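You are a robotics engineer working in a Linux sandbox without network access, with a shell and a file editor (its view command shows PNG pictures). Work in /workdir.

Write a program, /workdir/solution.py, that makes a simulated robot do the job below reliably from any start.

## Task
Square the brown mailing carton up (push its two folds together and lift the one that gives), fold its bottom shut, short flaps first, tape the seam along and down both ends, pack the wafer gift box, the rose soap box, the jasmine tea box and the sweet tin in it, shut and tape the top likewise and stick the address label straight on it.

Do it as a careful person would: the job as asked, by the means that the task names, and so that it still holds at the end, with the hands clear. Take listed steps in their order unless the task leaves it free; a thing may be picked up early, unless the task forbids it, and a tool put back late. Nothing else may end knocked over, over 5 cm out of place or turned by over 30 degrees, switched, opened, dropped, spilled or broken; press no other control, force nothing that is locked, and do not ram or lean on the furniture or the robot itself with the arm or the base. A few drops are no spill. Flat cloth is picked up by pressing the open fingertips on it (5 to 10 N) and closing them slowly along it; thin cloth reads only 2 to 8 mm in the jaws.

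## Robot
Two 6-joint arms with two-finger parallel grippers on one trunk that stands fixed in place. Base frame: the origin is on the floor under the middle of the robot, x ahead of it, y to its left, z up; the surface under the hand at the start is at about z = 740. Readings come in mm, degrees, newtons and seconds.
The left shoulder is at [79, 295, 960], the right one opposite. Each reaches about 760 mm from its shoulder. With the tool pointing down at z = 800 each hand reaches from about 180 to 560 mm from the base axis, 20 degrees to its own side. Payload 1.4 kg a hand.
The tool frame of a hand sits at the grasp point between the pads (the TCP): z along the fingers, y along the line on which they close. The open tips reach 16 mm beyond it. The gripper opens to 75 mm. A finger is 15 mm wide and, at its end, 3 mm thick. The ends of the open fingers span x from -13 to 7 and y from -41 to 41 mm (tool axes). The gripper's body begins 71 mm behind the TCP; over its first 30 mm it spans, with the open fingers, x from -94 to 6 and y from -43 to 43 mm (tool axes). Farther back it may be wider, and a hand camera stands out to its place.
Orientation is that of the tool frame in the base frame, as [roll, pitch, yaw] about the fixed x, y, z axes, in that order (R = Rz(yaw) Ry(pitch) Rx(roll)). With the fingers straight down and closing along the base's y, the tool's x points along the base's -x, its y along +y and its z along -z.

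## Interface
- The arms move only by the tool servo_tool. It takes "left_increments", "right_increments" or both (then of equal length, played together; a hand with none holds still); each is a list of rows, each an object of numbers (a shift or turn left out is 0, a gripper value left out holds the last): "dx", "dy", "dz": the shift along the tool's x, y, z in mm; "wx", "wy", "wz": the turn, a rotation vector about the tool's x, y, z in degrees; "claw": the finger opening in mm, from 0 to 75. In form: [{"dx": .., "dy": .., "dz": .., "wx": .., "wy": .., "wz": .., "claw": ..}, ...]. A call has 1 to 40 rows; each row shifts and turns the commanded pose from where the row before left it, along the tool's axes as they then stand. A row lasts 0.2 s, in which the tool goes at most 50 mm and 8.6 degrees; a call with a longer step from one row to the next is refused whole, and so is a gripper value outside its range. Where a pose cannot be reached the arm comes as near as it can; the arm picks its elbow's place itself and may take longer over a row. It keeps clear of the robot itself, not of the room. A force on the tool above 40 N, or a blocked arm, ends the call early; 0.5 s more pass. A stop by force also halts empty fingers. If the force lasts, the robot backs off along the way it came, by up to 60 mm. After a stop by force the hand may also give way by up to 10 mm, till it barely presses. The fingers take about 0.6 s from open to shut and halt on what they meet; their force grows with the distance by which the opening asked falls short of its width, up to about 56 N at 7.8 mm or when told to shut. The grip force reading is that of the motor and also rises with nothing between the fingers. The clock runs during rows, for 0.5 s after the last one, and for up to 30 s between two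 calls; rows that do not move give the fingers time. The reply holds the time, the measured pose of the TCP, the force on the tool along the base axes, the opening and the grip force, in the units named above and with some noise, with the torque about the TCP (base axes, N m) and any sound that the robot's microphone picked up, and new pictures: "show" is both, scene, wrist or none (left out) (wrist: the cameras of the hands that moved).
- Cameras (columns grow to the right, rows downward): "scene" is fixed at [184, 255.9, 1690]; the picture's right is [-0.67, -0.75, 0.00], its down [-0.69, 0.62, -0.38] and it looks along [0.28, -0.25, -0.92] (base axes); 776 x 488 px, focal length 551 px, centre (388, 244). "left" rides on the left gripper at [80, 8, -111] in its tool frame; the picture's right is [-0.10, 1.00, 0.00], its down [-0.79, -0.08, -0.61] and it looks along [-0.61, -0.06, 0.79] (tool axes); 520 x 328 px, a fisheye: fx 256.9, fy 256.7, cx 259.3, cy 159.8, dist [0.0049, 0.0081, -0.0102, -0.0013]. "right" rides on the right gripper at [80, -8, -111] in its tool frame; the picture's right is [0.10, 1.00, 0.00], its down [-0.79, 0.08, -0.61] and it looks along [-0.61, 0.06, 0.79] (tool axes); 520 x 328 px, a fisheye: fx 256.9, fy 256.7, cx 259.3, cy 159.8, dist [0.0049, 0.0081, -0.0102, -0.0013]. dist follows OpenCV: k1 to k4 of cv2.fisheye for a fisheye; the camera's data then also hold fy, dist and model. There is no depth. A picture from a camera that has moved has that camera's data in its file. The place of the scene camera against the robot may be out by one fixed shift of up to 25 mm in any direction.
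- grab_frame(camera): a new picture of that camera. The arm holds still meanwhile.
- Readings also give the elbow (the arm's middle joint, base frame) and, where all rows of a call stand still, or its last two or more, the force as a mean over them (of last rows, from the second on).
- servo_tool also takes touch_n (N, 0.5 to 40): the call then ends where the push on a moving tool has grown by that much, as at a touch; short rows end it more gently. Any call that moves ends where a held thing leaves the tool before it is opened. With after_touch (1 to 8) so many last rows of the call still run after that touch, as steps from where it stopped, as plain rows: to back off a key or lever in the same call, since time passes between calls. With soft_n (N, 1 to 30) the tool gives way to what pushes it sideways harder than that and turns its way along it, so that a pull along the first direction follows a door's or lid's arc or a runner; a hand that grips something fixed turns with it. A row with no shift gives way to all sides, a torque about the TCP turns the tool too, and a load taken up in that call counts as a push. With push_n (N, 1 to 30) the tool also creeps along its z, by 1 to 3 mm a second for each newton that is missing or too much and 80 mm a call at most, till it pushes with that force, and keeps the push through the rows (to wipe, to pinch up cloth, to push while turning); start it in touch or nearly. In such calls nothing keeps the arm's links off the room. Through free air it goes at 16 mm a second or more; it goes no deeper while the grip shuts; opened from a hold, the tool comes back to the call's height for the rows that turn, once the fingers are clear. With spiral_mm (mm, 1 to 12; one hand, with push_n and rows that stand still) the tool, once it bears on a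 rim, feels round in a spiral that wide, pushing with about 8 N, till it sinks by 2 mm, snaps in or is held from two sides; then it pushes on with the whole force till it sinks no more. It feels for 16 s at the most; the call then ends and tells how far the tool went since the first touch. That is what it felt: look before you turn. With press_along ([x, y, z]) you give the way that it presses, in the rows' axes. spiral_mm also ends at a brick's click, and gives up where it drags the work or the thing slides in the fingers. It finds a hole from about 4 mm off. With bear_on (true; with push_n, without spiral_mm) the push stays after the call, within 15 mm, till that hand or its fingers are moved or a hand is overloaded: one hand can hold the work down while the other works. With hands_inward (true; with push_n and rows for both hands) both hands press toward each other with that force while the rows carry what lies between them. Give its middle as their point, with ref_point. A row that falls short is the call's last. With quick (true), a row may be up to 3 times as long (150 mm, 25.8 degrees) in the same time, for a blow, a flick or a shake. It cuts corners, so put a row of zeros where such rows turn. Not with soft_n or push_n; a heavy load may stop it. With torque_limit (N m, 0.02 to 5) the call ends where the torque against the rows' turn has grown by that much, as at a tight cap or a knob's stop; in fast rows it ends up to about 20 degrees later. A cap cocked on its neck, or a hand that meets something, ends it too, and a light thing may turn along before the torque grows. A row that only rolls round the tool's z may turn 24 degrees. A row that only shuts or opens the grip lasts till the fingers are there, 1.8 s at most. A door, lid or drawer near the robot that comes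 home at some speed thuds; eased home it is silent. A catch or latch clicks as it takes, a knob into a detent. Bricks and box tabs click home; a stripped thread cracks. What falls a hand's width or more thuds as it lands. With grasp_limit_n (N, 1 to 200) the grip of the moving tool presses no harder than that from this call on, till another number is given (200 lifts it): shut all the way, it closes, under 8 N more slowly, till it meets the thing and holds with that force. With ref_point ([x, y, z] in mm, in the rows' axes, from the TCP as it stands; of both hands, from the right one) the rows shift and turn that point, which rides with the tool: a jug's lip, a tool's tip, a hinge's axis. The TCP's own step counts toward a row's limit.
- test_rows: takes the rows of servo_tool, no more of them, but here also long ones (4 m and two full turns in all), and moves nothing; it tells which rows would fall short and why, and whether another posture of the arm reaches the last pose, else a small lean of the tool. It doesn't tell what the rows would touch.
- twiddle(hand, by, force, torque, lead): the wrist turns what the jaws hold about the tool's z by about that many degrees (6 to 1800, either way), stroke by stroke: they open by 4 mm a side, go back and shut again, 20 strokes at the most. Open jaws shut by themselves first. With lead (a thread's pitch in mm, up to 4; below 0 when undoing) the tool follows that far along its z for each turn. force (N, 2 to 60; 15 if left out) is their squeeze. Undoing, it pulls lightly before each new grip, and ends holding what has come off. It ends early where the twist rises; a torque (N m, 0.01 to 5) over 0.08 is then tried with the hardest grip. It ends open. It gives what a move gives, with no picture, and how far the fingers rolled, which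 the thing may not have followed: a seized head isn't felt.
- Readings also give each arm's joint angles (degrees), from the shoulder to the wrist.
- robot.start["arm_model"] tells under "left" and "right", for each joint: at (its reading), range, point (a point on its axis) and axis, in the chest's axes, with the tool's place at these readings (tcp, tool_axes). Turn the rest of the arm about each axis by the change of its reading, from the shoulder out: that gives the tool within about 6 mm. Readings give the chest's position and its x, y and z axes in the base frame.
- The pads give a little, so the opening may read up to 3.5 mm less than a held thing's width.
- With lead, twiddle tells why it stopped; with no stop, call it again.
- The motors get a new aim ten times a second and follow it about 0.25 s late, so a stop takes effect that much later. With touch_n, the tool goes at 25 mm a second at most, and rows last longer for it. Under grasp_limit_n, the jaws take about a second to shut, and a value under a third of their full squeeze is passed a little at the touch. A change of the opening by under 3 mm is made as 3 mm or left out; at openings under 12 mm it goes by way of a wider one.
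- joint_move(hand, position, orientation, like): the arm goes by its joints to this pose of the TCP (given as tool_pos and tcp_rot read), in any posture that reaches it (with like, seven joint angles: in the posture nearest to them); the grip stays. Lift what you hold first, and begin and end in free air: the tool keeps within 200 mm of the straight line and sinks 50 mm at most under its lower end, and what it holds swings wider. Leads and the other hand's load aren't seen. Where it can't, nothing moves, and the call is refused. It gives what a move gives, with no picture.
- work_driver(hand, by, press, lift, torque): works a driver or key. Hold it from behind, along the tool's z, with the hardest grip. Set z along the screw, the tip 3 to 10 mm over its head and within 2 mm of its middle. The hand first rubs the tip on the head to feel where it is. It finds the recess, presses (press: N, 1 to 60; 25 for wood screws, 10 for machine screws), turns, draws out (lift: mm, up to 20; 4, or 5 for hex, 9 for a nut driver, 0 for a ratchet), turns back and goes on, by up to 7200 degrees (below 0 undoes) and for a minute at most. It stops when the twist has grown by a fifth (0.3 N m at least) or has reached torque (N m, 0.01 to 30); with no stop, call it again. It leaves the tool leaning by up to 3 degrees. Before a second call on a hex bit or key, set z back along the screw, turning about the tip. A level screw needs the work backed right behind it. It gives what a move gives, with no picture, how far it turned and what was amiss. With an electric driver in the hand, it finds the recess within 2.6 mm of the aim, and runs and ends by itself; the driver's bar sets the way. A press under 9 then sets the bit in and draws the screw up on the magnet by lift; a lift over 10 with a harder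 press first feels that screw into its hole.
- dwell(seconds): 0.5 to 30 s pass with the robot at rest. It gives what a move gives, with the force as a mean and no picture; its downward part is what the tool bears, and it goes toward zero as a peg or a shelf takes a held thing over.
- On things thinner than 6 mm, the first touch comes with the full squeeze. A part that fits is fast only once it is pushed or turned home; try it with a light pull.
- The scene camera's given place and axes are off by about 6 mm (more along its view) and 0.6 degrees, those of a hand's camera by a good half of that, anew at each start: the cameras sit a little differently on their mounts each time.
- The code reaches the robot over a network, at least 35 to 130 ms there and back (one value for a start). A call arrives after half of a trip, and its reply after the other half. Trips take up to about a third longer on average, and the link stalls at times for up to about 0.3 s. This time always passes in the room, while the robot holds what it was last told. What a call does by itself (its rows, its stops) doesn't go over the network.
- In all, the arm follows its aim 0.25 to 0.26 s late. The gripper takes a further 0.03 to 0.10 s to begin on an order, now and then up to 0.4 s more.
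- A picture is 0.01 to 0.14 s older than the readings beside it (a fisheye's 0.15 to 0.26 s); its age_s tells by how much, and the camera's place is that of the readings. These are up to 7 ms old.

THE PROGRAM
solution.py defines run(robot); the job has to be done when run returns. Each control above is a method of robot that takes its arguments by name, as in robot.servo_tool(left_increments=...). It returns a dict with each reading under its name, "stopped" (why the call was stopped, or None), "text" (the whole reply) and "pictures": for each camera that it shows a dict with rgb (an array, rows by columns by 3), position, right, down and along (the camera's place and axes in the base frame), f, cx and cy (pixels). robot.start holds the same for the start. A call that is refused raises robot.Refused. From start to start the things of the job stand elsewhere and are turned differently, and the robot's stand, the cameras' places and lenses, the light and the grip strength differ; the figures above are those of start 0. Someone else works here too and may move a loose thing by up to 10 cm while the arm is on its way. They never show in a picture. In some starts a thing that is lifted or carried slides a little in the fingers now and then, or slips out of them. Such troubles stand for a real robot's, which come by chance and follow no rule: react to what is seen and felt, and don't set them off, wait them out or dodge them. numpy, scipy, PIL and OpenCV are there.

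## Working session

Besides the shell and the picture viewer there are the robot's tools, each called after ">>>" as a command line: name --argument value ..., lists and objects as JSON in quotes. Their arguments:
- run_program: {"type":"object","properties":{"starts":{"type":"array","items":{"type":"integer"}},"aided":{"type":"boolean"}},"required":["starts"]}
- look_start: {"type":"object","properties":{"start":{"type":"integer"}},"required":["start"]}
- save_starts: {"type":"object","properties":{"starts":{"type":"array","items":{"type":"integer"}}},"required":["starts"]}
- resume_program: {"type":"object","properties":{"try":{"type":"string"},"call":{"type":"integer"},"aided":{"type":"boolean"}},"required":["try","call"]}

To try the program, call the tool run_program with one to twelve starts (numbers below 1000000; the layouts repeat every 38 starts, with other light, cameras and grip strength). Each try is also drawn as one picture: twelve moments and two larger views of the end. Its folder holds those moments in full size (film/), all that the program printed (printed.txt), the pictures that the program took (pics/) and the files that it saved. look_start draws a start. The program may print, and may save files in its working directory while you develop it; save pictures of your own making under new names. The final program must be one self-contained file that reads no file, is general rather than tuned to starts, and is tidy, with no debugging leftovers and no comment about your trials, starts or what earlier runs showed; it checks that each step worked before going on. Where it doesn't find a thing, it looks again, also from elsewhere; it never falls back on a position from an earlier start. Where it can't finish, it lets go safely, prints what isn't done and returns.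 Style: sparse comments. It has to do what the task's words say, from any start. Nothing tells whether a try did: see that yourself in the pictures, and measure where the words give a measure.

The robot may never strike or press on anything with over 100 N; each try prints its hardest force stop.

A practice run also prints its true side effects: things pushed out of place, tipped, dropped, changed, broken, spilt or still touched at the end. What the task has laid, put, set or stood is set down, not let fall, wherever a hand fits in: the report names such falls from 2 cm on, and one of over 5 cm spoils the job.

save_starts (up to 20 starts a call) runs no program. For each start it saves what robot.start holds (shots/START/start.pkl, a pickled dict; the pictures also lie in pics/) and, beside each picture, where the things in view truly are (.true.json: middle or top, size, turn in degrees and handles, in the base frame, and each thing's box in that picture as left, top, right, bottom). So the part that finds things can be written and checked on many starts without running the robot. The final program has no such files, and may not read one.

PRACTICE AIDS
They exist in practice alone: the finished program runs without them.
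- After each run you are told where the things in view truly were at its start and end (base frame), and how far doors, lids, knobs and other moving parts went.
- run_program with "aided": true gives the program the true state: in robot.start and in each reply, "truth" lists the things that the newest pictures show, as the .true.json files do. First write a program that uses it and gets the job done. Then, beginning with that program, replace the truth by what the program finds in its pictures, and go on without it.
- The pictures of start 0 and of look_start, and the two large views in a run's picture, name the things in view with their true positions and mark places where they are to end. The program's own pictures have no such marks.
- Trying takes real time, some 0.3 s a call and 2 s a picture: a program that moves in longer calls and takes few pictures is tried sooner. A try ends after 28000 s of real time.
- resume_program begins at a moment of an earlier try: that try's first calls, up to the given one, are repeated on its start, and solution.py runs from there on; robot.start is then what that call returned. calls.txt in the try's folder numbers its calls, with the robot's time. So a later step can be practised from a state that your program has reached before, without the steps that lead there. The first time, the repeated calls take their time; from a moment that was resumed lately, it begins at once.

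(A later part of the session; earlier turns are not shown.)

```bash
cd /workdir; cat src/tape.py src/pack.py src/label.py src/job.py src/dbg.py src/x.py
```

```text
# ---------------------------------------------------------------- taping

TAPING_GRIP = pose(HANDLE, down(180, -20))
PRESS, DRAG = 6.5, 1.0


def gun_load(grip):
    balls = vec((141, -51, 44, 14), (141, -51, 16, 14), (115, -35, 15, 16), (*ROLL, 30), (-138, -21, 30, 18),
                (-105, -21, 30, 18), *[(*(ROLL + rz(a) @ (28, 0, 0)), 28) for a in range(0, 360, 60)])
    balls[:, :3] = apply(inv(grip), balls[:, :3])
    return dict(balls=balls, weight=4.5, middle=apply(inv(grip), (15, 0, 30)))


def gun_at(S, y, z, angle):
    """The gun upright over the seam with its roller's axle at y, z and its handle raised by angle."""
    return S @ pose((0, y, z), rx(angle) @ vec((0, 0, -1), (-1, 0, 0), (0, 1, 0))) @ pose(-ROLLER)


class Taper(Folder):
    """Works the tape gun with the right hand, while the left one holds the carton."""

    gun_home = None

    def shift_gun(self, goals):
        """Lays the gun down at the first of the goals that can be reached."""
        def rate(T, lean):
            tool = T @ pose(HANDLE, down(0, lean))
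            return self.arms.ease(RIGHT, [tool, raised(tool, 75)], ("gun", "table"), 56, other=False)

        def plan(T):
            nonlocal goal
            goal, lean = choose(((G, lean) for G in goals() for lean in (12, 25, 0)),
                                lambda o: min(rate(T, o[1]), rate(*o)), "move the tape gun")
            return RIGHT, pose(HANDLE, down(0, lean))

        goal = None
        self.pick("gun", plan, 22, 200, gun_load)
        if self.gun_home is None:
            self.gun_home = self.arms.load[RIGHT]["taken"]
        self.put(RIGHT, goal)

    def gun_handy(self, T):
        poses = [T @ TAPING_GRIP, raised(T @ TAPING_GRIP, 75)]
        return self.arms.ease(RIGHT, poses, ("gun", "table"), 56, other=False)

    def gun_places(self):
        """Free places for the gun, the nearest first."""
        moves = product(range(-240, 241, 30), range(-180, 121, 30), range(-20, 131, 10))
        for x, y, turn in sorted(moves, key=lambda m: np.hypot(m[0], m[1]) + abs(m[2])):
            T = shifted(self.eyes.places["gun"], (x, y, 0)) @ about(ROLL, rz(turn))
            if self.room_for("gun", T) > 20:
                yield T

    def ready_gun(self):
        """Lays the gun so that it can be gripped the way that taping needs."""
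        G = self.eyes.places["gun"]
        if self.gun_handy(G) < 2 or self.out_of_way("gun", G) < 0:
            self.shift_gun(lambda: (T for T in self.gun_places() if self.gun_handy(T) > 11))

    def return_gun(self):
        for _ in range(3):
            if self.gun_home is None or near(self.look("gun"), self.gun_home, 25, 12):
                return
            self.shift_gun(lambda: [self.gun_home])
        raise Trouble("the tape gun is not back in its place")

    def take_gun(self):
        self.pick("gun", lambda T: (RIGHT, TAPING_GRIP), 22, 200, gun_load)
        if self.gun_home is None:
            self.gun_home = self.arms.load[RIGHT]["taken"]

    def roller(self, y, z, angle=88, inward=0, downward=0):
        S = self.eyes.places["carton"]
        grip = self.arms.load[RIGHT]["grip"]
        return pressing(RIGHT, gun_at(S, y, z, angle) @ grip, inward * S[:3, 1] - downward * UP, apply(inv(grip), ROLLER))

    def roller_at(self):
        return apply(inv(self.eyes.places["carton"]) @ self.arms.at(RIGHT) @ inv(self.arms.load[RIGHT]["grip"]), ROLLER)

    def roll(self, path, speed=50, **options):
        """Leads the gun along, and counts how often the tape is heard to run."""
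        self.arms.go(RIGHT, path, speed=speed, **options)
        return (self.arms.reading.get("heard") or "").count("rip")

    def cut(self, y, top):
        self.roll([self.roller(y, top + 12, 95), self.roller(y - 60, top + 105, 105)], 150)
        if "snap" not in (self.arms.reading.get("heard") or ""):
            self.roll(self.roller(y - 120, top + 105, 105), 150)

    def tack(self, end):
        """A short strip holds the flaps shut, which frees the left hand."""
        arms, top = self.arms, RIM[end] + 14
        self.take_gun()
        arms.travel(RIGHT, self.roller(-97, top + 45))
        runs = self.roll([self.roller(-97, top + 5), self.roller(-97, top, 88, 0, PRESS)], rest=1)
        runs += self.roll([self.roller(y, top, 88, DRAG, PRESS) for y in (-80, -55, -30)])
        self.cut(-30, top)
        if runs < 2:
            raise Trouble("the tape did not take")
        arms.go(LEFT, shifted(arms.at(LEFT), 60 * UP + 40 * self.eyes.places["carton"][:3, 1]), speed=100)

    def tape(self, end):
        """Runs a strip up the right end and along the seam, while the left hand braces the other end."""
        arms, S = self.arms, self.eyes.places["carton"]
        rim, top, wall = RIM[end], RIM[end] + 14, -OUT_L - 12

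        def brace(lean, out=0, above=0):
            return S @ tips((0, OUT_L + out - 30 * cos(25), rim + BOARD + above - 30 * sin(25)), down(0, lean, -25))

        def both(*stages, **options):
            arms.move({RIGHT: [self.roller(y, z, 92, n) for y, z, n in stages],
                       LEFT: [pressing(LEFT, brace(lean), -9 * UP - 0.7 * n * S[:3, 1]) for y, z, n in stages]}, **options)

        if not arms.load[RIGHT]:
            self.take_gun()
        arms.travel(RIGHT, self.roller(wall - 35, rim - 20, 92))
        lean = choose((0, 12, 24), lambda l: arms.ease(LEFT, [brace(l), brace(l, 14, 50)], ("carton",), 60), "brace the carton")
        arms.travel(LEFT, brace(lean, 14, 50), claw=60)
        arms.move({LEFT: [brace(lean, 14, 5), pressing(LEFT, brace(lean, 8), -5 * UP)],
                   RIGHT: self.roller(wall - 20, rim - 68, 92)}, speed=70)
        both((wall - 4, rim - 68, 0), (wall, rim - 68, 5.5), speed=60, rest=1)
        both(*[(wall, z, 5.5) for z in (rim - 48, rim - 28, rim - 6)], speed=40)
        edge = self.roller_at()[1] + 4
        both((edge - 8, rim + 2, 3), (edge - 4, top + 12, DRAG), (edge + 6, top + 12, DRAG), speed=60, rest=1)
        self.roll([self.roller(edge + 6, top, 88, DRAG, n) for n in (0, PRESS)], 80)
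        pic('scene')
        if self.roller_at()[2] < top - 12:
            raise Trouble("the roller did not get over the edge")
        along = self.roll([self.roller(y, top, 88, DRAG, PRESS) for y in (-70, -35, -10)])
        arms.go(LEFT, [brace(lean, 8), brace(lean, 20, 50)], speed=100)
        self.park(LEFT)
        along += self.roll([self.roller(y, top, 88, DRAG, PRESS) for y in (25, 60, edge + 200)])
        self.cut(edge + 200, top)
        print('runs', along)
        self.put(RIGHT, arms.load[RIGHT]["taken"])


# ---------------------------------------------------------------- packing

# Side (left, right), and how far along the seam the good and the fingers are from the carton's middle.
SLOTS = {"wafer gift box": (1, 50, 43), "rose soap box": (-1, 64, 48),
         "jasmine tea box": (1, 58, 46), "sweet tin": (-1, 48, 48)}


class Packer(Taper):
    """Puts the goods into the open carton with the right hand, whose wrist only fits in along the far wall."""

    def good_grip(self, name, yaw, lean, along=0, roll=0, skew=0):
        return pose((0, 0, 0), rz(yaw)) @ tips((along, 0, GOODS[name][2] - 15), down(skew, lean, roll))

    def packing_grip(self, name, yaw):
        """The hand only fits into the carton with its camera's side raised."""
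        _, middle, fingers = SLOTS[name]
        return self.good_grip(name, yaw, -fingers / 2.05, middle - fingers)

    def good_ease(self, name, hand, tool):
        return self.arms.ease(hand, [tool, raised(tool, 75)], (name,), 75, other=False)

    def take_good(self, name, plan):
        length, width, height, _ = GOODS[name]

        def load(grip):
            middles = apply(inv(grip), list(product((17 - length / 2, 0, length / 2 - 17), (-10, 10), [height / 2])))
            return dict(balls=np.c_[middles, np.full(6, 22)], weight=1, middle=middles.mean(0))

        return self.pick(name, plan, width, 12, load)

    def way_in(self, name, tilt):
        """From above the carton's middle, where the flaps leave most room, down to the good's place."""
        side, y, _ = SLOTS[name]
        x, y, z, roll = vec((tilt, y - 20, 205, tilt), (tilt, y - 17, 150, 0.7 * tilt), (5, y - 10, 100, 4),
                            (24, y - 5, 72, 15), (36, y, 54, 15), (36, y, 15, 15)).T
        return self.eyes.places["carton"] @ pose(np.c_[x, side * y, z], ry(-roll)) @ self.packing_grip(name, -90 * side)

    def grip_yaws(self, name):
        return range(0, 360, 180 if GOODS[name][0] > GOODS[name][1] else 30)

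    def direct_grip(self, name, T):
        """The best grip for taking a good from there straight into the carton, after its rating."""
        grips = [self.packing_grip(name, yaw) for yaw in self.grip_yaws(name)]
        return max(((self.good_ease(name, RIGHT, T @ grip), grip) for grip in grips), key=lambda pair: pair[0])

    def bring_near(self, name):
        """Fetches a good, askew and by its end if need be, to a place from which it can be packed."""
        end = 22 - GOODS[name][0] / 2
        manners = sorted(product((0, end), (0, 10, -10, 20, -20, 30, -30), (0, 12, -12, 24, -24)),
                         key=lambda m: (m[0] != 0) + abs(m[1]) ** 1.5 + abs(m[2]) ** 1.5)

        def plan(T):
            nonlocal grip, goal
            (along, roll, skew), lean, hand, yaw = choose(
                product(manners, (10, 30, 42, 50), (RIGHT, LEFT), self.grip_yaws(name)),
                lambda o: self.good_ease(name, o[2], T @ self.good_grip(name, o[3], o[1], *o[0])), "fetch the " + name, 1.5)
            grip = self.good_grip(name, yaw, lean, along)
            spots = sorted(product(range(200, 640, 35), range(-560, 520, 35)), key=lambda p: norm(T[:2, 3] - p))
            places = (placed(*p, turn) for p in spots if self.room_for(name, placed(*p, 0)) > -15 for turn in range(0, 360, 20))

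            def rate(P):
                score = self.good_ease(name, hand, P @ grip) + 3
                score = min(score, self.room_for(name, P) / 2 - 3) if score > 0 else score - 50
                return min(score, self.direct_grip(name, P)[0] + 2) if score > 0 else score - 50

            goal = choose(places, rate, "set the %s down" % name)
            return hand, self.good_grip(name, yaw, lean, along, roll, skew)

        grip = goal = None
        hand, _ = self.take_good(name, plan)
        self.arms.load[hand]["grip"] = grip
        self.put(hand, goal)

    def pack(self, name):
        arms = self.arms
        self.carton()
        tilt = choose((8, 14, 20), lambda t: arms.ease(RIGHT, self.way_in(name, t), ("carton",)), "reach into the carton")
        if self.direct_grip(name, self.look(name))[0] < 2:
            self.bring_near(name)

        def plan(T):
            score, grip = self.direct_grip(name, T)
            if score < -2:
                raise Trouble("the %s is out of reach" % name)
            return RIGHT, grip

        self.take_good(name, plan)
        path = self.way_in(name, tilt)
        arms.travel(RIGHT, path[0])
        arms.go(RIGHT, path[1:-1], speed=90)
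        arms.go(RIGHT, path[-1], speed=60, rest=1)
        print('   at', (inv(self.eyes.places["carton"]) @ arms.at(RIGHT))[:3, 3], 'for', (inv(self.eyes.places["carton"]) @ path[-1])[:3, 3])
        pic('scene', RIGHT)
        arms.load[RIGHT] = None
        arms.grip(RIGHT, GOODS[name][1] + 7)
        arms.go(RIGHT, path[-2::-1], speed=120)


# ---------------------------------------------------------------- labelling
# A label's frame lies in its middle, with x along it and away from the end that is gripped.

LABEL_ON_FEEDER = pose((-26, 0, 75.5))
TAB = 38.0


def label_grip(tilt, slant, bend=None, opening=0):
    """The fingers at the label's free end, which the lower one has bent up that far."""
    bend = tilt if bend is None else bend
    edge = vec(-TAB / 2 - TAB * cos(bend), 0, TAB * sin(bend))
    return pose(edge, ry(tilt - 90)) @ tips((opening / 2, 0, -19), down(90, slant))


class Labeller(Packer):
    """Takes the label from its feeder with the left hand, and sticks it on along the seam."""

    def label_place(self):
        return self.eyes.places["carton"] @ pose((-22, 0, RIM["top"] + BOARD), rz(-90))

    def laying(self, slant):
        """The hand's way while the label settles from its far end on."""
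        return [self.label_place() @ pose((50 * (1 - cos(a)), 0, 2 * TAB * sin(a) + z)) @ label_grip(45, slant)
                for a, z in ((52, 45), (52, 5), (35, 0), (18, 0), (0, -2))]

    def take_label(self):
        arms = self.arms

        def way(L, tilt, slant):
            wide = min(1.1 * tilt, 75)
            under = label_grip(tilt, slant, 0, wide)
            return L @ np.array([shifted(under, (-25, 0, 50)), shifted(under, (-22, 0, 2)), under,
                                 shifted(label_grip(tilt, slant), (15, 0, 90))])

        def plan(L):
            return choose(product((45, 55, 65), (0, 15, -15, 30, -30)), lambda o: min(
                arms.ease(LEFT, way(L, *o), ("feeder",), 60), arms.ease(LEFT, self.laying(o[1]), ("carton",), 0)), "take the label", 4)

        L = self.look("feeder") @ LABEL_ON_FEEDER
        for _ in range(4):
            arms.travel(LEFT, way(L, *plan(L))[0], claw=75, rest=1)
            L = self.look("feeder", ("scene", LEFT)) @ LABEL_ON_FEEDER
            tilt, slant = plan(L)
            above, before, under, lifted = way(L, tilt, slant)
            if near(above, arms.aim[LEFT], 25, 20):
                break
        wide = min(1.1 * tilt, 75)
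        arms.go(LEFT, above, claw=wide)
        arms.settle(LEFT, before)
        lag = (arms.aim[LEFT] - before)[:3, 3] / 2
        arms.go(LEFT, shifted(under, lag), speed=50)
        pic(LEFT)
        for share in (0.35, 0.75):
            arms.go(LEFT, shifted(L @ label_grip(tilt, slant, tilt * share, wide * (1 - share)), lag), claw=wide * (1 - share))
        arms.go(LEFT, shifted(L @ label_grip(tilt, slant), lag), claw=0, rest=4, grasp_limit_n=7)
        arms.grip(LEFT, 0, grasp_limit_n=200)
        arms.go(LEFT, lifted, speed=50)
        grip = label_grip(90, slant)
        balls = vec(*product((-20, 20), (-5,), (35, 65, 95), (22,)))
        arms.load[LEFT] = dict(name="label", balls=balls, weight=0, middle=(0, 0, 0), width=0, slant=slant)

    def stick_label(self):
        """The glue holds on to the finger too, so the right hand keeps the label down while the left one lets go."""
        arms, L = self.arms, self.label_place()
        path = self.laying(arms.load[LEFT]["slant"])

        def dab(x, force=6, y=0):
            T = L @ tips((x, y, 0), down(90, 8, 22))
            return [raised(T, 12), pressing(RIGHT, T, -force * UP)]

        arms.travel(LEFT, path[0], rest=1)
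        pic('scene', LEFT, RIGHT)
        arms.go(LEFT, path[1:], speed=50, rest=1)
        pic('scene', LEFT, RIGHT)
        arms.load[LEFT] = None
        arms.travel(RIGHT, raised(dab(22)[0], 25), claw=0)
        arms.go(RIGHT, dab(22, 10), speed=60, rest=1)
        arms.grip(LEFT, 14)
        pic('scene', LEFT)
        arms.go(LEFT, shifted(path[-1], L[:3, :3] @ vec(-25, 0, -6)), speed=40)
        pic('scene', LEFT)
        arms.go(LEFT, shifted(path[-1], L[:3, :3] @ vec(-70, 0, 0)), speed=40)
        pic('scene', LEFT)
        arms.go(LEFT, raised(arms.aim[LEFT], 50))
        for x in (47, 9, -9, -28, -47):
            arms.go(RIGHT, [raised(arms.at(RIGHT), 14), *dab(x)], speed=80, rest=2)
        arms.go(RIGHT, raised(arms.at(RIGHT), 50))

    def label(self):
        self.carton()
        self.take_label()
        self.stick_label()
        self.carton()


# ---------------------------------------------------------------- the job

class Job(Labeller):
    def make_room(self):
        self.find_spot()
        self.find_flat_spot()
        if self.out_of_way("gun", self.eyes.places["gun"]) < 0:
            self.shift_gun(self.gun_places)
        for name in GOODS:
            if self.out_of_way(name, self.eyes.places[name]) < 0:
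                self.bring_near(name)
        self.slide_flat()

    def steps(self):
        yield self.survey,
        yield self.make_room,
        yield self.square_up,
        for end in RIM:
            yield self.stand_up, end
            for i, name in enumerate(GOODS if end == "top" else ()):
                if i == 2:
                    yield self.turn, heading(self.packing_spot()) + 180
                yield self.pack, name
            yield self.ready_gun,
            yield self.fold_short, end
            yield self.fold_long, end
            yield self.tack, end
            yield self.tape, end
            yield self.turn, WORK_YAW + 180
            yield self.tape, end
            if end == "bottom":
                yield self.tip_over,
        yield self.label,
        yield self.return_gun,

import pickle,builtins,base64,traceback,time,copy
_out=open('out.txt','w')
def print(*a): builtins.print(*a,file=_out,flush=True)
np.set_printoptions(precision=1,suppress=True,linewidth=170)
STATE=None
TRUTH={}
def short(n): return n.replace('brown mailing carton','c')
class Proxy:
    def __init__(s,r):
        s.r=r; s.start=r.start; s.Refused=r.Refused; s.log=[]; s.job=None; s.quiet=False
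    def snap(s):
        j=s.job
        if j is None: return None
        return copy.deepcopy({n:{k:v for k,v in o.__dict__.items() if k not in('robot','room','arms','eyes','reading','shapes','take_stock','glance','survey')} for n,o in parts(j).items()}|dict(shape=(CS[0],j.eyes.shapes['carton'].angles) if 'carton' in j.eyes.shapes else None))
    def note(s,r):
        s.log.append(dict(r))
        if r.get('pictures') and r.get('truth'):
            f={short(t['name']):t for t in r['truth']}; TRUTH.update(f)
            for t in f.values(): t['call']=len(s.log)-1
            print('    T',' '.join('%s=%d'%(''.join(w[0] for w in n.split()[1:]),t['now']) for n,t in sorted(f.items()) if 'now' in t),*['%s %s %s %s;'%(n[:8],np.int_(t.get('centre',t.get('top'))),t.get('yaw'),t.get('tilt','')) for n,t in f.items() if n in WATCH])
    def __getattr__(s,name):
        def call(**k):
            if s.log and s.log[-1] is not None: s.log[-1].setdefault('state',s.snap())
            r=getattr(s.r,name)(**k)
            if name=='servo_tool':
                st=[f.name for f in traceback.extract_stack() if f.name not in('call','send','move','go','run','main','<lambda>','attempt')][-2:]
                for h in HANDS:
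                    if h+'_increments' in k:
                        print('#%d'%len(s.log),'/'.join(st),h[0],'t',r['t'],np.int_(np.round(r[h+'_tool_pos'])),'e',np.int_(np.round(vec(*r[h+'_tool_pos'])-s.job.arms.aim[h][:3,3])),'F',vec(*(r.get(h+'_mean force') or r[h+'_contact_force'])),'op',r[h+'_opening'])
            extra=[l[:220] for l in r['text'].split('\n') if l and not l.startswith(('left_','right_','chest','t:','left joints','right joints','stops so far')) and 'png' not in l]
            if extra: print('  TEXT',extra)
            s.note(r); gun_report(s.job,r)
            return r
        return call
WATCH=['c inside']
def parts(j): return dict(job=j,**{n:getattr(j,n) for n in('arms','room','eyes') if hasattr(j,n)})
def mark(name):
    P.log[-1]['state']=P.snap(); print('=== %s at call %d%s'%(name,len(P.log)-1,'' if 't' in P.log[-1] else ' (no readings)'))
def pic(*cams):
    for c in cams: P.grab_frame(camera=c)
def run(robot):
    global P
    P=Proxy(robot)
    st=pickle.loads(base64.b64decode(STATE)) if STATE else None
    if st: P.log=[None]*st['n']; P.start=dict(st['reading'],**robot.start); TRUTH.update(st['truth'])
    P.note(P.start)
    j=P.job=Job(P)
    if st:
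        for n,o in parts(j).items(): o.__dict__.update(st['state'].get(n,{}))
        if st['state'].get('shape'):
            (a,k),an=st['state']['shape']; j.eyes.shapes['carton']=carton_shape(*a,**k); j.eyes.shapes['carton'].angles=an
    try: main(j)
    except Exception: print(traceback.format_exc()[-1500:])
    finally:
        mark('end'); pickle.dump(P.log,open('log.pkl','wb'))
VERB=[False]; LOUD=[]
_ease=Arms.ease
def ease(s,hand,poses,skip=(),opening=None,held=None,other=True):
    v=_ease(s,hand,poses,skip,opening,held,other)
    if VERB[0]:
        q,sp=solve(hand,np.reshape(poses,(-1,4,4))); k=int(np.argmin(sp)); b=s.balls(hand,q,opening,held)
        G={n:np.min([block_gap(x,b[0])-b[1] for x in S],0) for n,S in s.room.solids.items() if n not in skip and S}
        n=min(G,key=lambda n:G[n].min())
        print('      ease %s %.0f: spare %.0f at %d %s; %s %.0f at %s; other %.0f'%(hand,v,sp[k],k,np.int_(q[k]),n,G[n].min(),np.int_(np.unravel_index(G[n].argmin(),G[n].shape)),balls_gap(b,s.balls(OTHER[hand])).min() if other else 999))
    return v
Arms.ease=ease
_choose=choose
def choose(options,rate,what,enough=6):
    t=time.time(); R=[]
    def r(o): R.append((rate(o),o)); return R[-1][0]
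    VERB[0]=what in LOUD
    try: return _choose(options,r,what,enough)
    finally:
        sc,ch=max(R,key=lambda p:p[0],default=(-99,None))
        f=lambda c:'T(%d,%d,%d,%d)'%(*c[:3,3],heading(c)) if isinstance(c,np.ndarray) and c.shape==(4,4) else '('+' '.join(map(f,c))+')' if isinstance(c,(tuple,list)) else str(c)
        print('   chose',what,'%.1f'%sc,f(ch)[:100],'(%d, %.1fs)'%(len(R),time.time()-t))
        if sc<0 and R: VERB[0]=True; rate(ch)
        VERB[0]=False
CS=[None]; _cs=carton_shape
def carton_shape(*a,**k): CS[0]=(a,k); return _cs(*a,**k)
def steps(j,upto=99):
    for i,(f,*a) in enumerate(j.steps()):
        if getattr(j,'done',0)<=i<upto:
            f(*a); j.done=i+1; mark('%d %s %s done'%(i,f.__name__,a))
def gun_report(j,r):
    ld=j.arms.load[RIGHT]
    if not ld or ld['name']!='gun' or 'carton' not in j.eyes.places: return
    S=j.eyes.places['carton']; G=j.arms.at(RIGHT,r if 'left_tool_pos' in r else None)@inv(ld['grip'])
    def d(G):
        L=inv(S)@G; h=-L[:3,0]
        return '%s a %.0f side %.0f twist %.0f'%(apply(L,ROLLER),atan(h[2],h[1]),np.degrees(np.arcsin(h[0])),np.degrees(np.arcsin(L[0,1])))
    t=[t for t in r.get('truth') or [] if t['name']=='red tape gun' and r.get('pictures')]
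    s=''
    if t:
        t=t[0]
        def res(w):
            R=turned(w)@G[:3,:3]
            return [*(R@vec(-93,-17.3,0)+t['centre']-t['handles'][0]),1.5*np.hypot(R[0,0],R[1,0])*wrap(heading(R)-t['yaw']),1.5*(np.degrees(np.arccos(np.clip(R[2,2],-1,1)))-t.get('tilt',0)),*(0.15*w)]
        s='| true '+d(pose(t['centre'],turned(least_squares(res,np.zeros(3)+.1).x)@G[:3,:3])@pose((0,0,-29)))
    if G[2,3]>TABLE+70 and (s or 'left_tool_pos' in r): print('      gun',d(G),s)
def main(j): WATCH.extend(GOODS); steps(j,99)
```

```bash
cd /workdir; cat dry.py dall.sh xb.py ed.py t.sh o.sh
```

```text
import sys,pickle,io,json,re,numpy as np
LAY=pickle.load(open('layouts.pkl','rb'))
src=open('solution.py').read().replace("_out=open('out.txt','w')","import io; _out=io.StringIO()").replace("pickle.dump(P.log,open('log.pkl','wb'))","pass")
for a in('flat - span() < 21','runs < 2','self.roller_at()[2] < top - 12'): src=src.replace(a,'False')
src=src.replace('edge = self.roller_at()[1] + 4','edge = wall + 4')
def dry(s,spot=None):
    ns={}; exec(compile(src,'solution.py','exec'),ns); lay=dict(LAY[s%38]); table=lay.pop('table')
    class Fake:
        Refused=type('Refused',(Exception,),{})
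        def __init__(f):
            f.start=dict(pickle.load(open(f'shots/{s%38}/start.pkl','rb')))
            if ns['STATE']: f.start=pickle.loads(ns['base64'].b64decode(ns['STATE']))['reading']
            f.o=dict(f.start,stopped=None,text='',pictures={},heard='rip '*9+'snap'); f.T={h:ns['read_pose'](f.o,h) for h in('left','right')}
        def servo_tool(f,**k):
            for h in f.T:
                rows=k.get(h+'_increments',[]); worst=99
                for r in rows:
                    d=[r['dx'],r['dy'],r['dz']]; w=[r['wx'],r['wy'],r['wz']]
                    assert np.linalg.norm(d)<=50 and np.linalg.norm(w)<=8.6,(d,w)
                    f.T[h]=f.T[h]@ns['pose'](d,ns['turned'](w)); worst=min(worst,ns['solve'](h,f.T[h])[1])
                    if 'claw' in r:
                        fr=sys._getframe(); wd=0
                        while fr and not wd: wd=fr.f_locals.get('width',0) if fr.f_code.co_name=='pick' else 0; fr=fr.f_back
                        f.o[h+'_opening']=r['claw'] or wd or 3
                if rows: n=len(rows)
                if worst<-1: ns['print']('DRY out of reach',h,round(worst,1),len(ns['P'].log))
                f.o[h+'_tool_pos']=f.T[h][:3,3]; f.o[h+'_tcp_rot']=ns['Rotation'].from_matrix(f.T[h][:3,:3]).as_euler('xyz',degrees=True)
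            f.o['t']=round(f.o['t']+n*.2+.6,1)
            return dict(f.o)
        def grab_frame(f,**k): return dict(f.o)
        dwell=grab_frame
    def stock(j,r): j.eyes.places.update(lay); j.table=table
    ns['Bench'].take_stock=stock
    ns['Bench'].glance=lambda j,n,c=0,guess=None:dict(T=j.eyes.places[n],angles=j.eyes.shapes[n].angles,share=1,count=100)
    if spot: ns['Folder'].find_spot=lambda j:setattr(j,'spot',ns['placed'](*spot))
    if 'DRY' in ns: ns['DRY'](ns)
    ns['run'](Fake()); j=ns['P'].job
    return ns['_out'].getvalue()+'spot %s'%(None if j.spot is None else j.spot[:2,3])
if __name__=='__main__':
    if len(sys.argv)==2:
        t=dry(int(sys.argv[1])).split('\n')
        print('\n'.join(l[:200] for l in t if not l.startswith(('#','      gun')))); print([l for l in t if l.startswith('#')][-1:])
    else:
        for s in sys.argv[2:]:
            t=dry(int(s)).split('\n')
            print(s,t[-1],'steps',sum(l.startswith('===') for l in t)-1,'|',*dict.fromkeys([re.sub(r'\s+',' ',l).replace('chose','')[:70 if 'ease' in l or 'Tr' in l else 34]+' |' for l in t if re.search(r'^DRY|^Trouble|Error|^      ease \w+ -|chose [a-z ]+ (-|[01]\.)',l) and 'chose fetch' not in l]),flush=True)
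export OMP_NUM_THREADS=1; cd /workdir
L=${@:-$(seq 0 37)}; A=$(echo $L | tr ' ' '\n' | awk 'NR%2'); B=$(echo $L | tr ' ' '\n' | awk '!(NR%2)')
python3 dry.py s $A > /tmp/d1.txt 2>&1 & python3 dry.py s $B > /tmp/d2.txt 2>&1; wait; sort -n /tmp/d1.txt /tmp/d2.txt
import sys,pickle,glob,base64,os
src=''.join(open(f'src/{f}.py').read() for f in open('order.txt').read().split()+['dbg','x'])
if len(sys.argv)>1:
    d=__import__('rd').rd(sys.argv[1]); n=int(sys.argv[2])
    L=pickle.load(open(d+'/log.pkl','rb'))
    rd=[r for r in L[:n+1] if r and 'left_tool_pos' in r][-1]
    truth={t['name'].replace('brown mailing carton','c'):t for r in L[:n+1] if r and r.get('pictures') for t in r.get('truth') or []}
    st=dict(n=n,state=L[n]['state'],truth=truth,reading={k:v for k,v in rd.items() if k not in('pictures','state','truth')})
    src=src.replace('STATE=None','STATE=%r'%base64.b64encode(pickle.dumps(st)).decode()); print('resume',d,'t',rd['t'])
compile(src,'solution.py','exec')
open('solution.py','w').write(src)
def sub(f,a,b):
    f='/workdir/src/'+f+'.py'; s=open(f).read(); assert s.count(a)==1,(f,a,s.count(a)); open(f,'w').write(s.replace(a,b))
def swap(f,name,new):
    """replace the def/class called name"""
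    import re
    f='/workdir/src/'+f+'.py'; L=open(f).read().split('\n')
    I=[i for i,l in enumerate(L) if re.match(r' {0,4}(def|class) %s\b'%name,l)]; assert len(I)==1,(name,I); i=I[0]
    ind=len(L[i])-len(L[i].lstrip()); k=i+1
    while k<len(L) and (not L[k].strip() or len(L[k])-len(L[k].lstrip())>ind): k+=1
    while not L[k-1].strip(): k-=1
    L[i:k]=new.strip('\n').split('\n') if new else []; open(f,'w').write('\n'.join(L))
sh /workdir/o.sh $1 ${3:-150} | grep -v '^  File\|^    [~a-zA-SU-Z^]\|^       *[~^]\|^Traceback\|^      gun' | sed 's/ \(rose\|wafer\|jasmine\|sweet\) [a-z]* *\[[^;]*;//g' | tail -${2:-12}
cat $(python3 /workdir/rd.py $1)/out.txt | grep -v "TEXT \['taken'\]" | sed 's/<module>.//; s/np.float64//g' | cut -c1-${2:-190}
```

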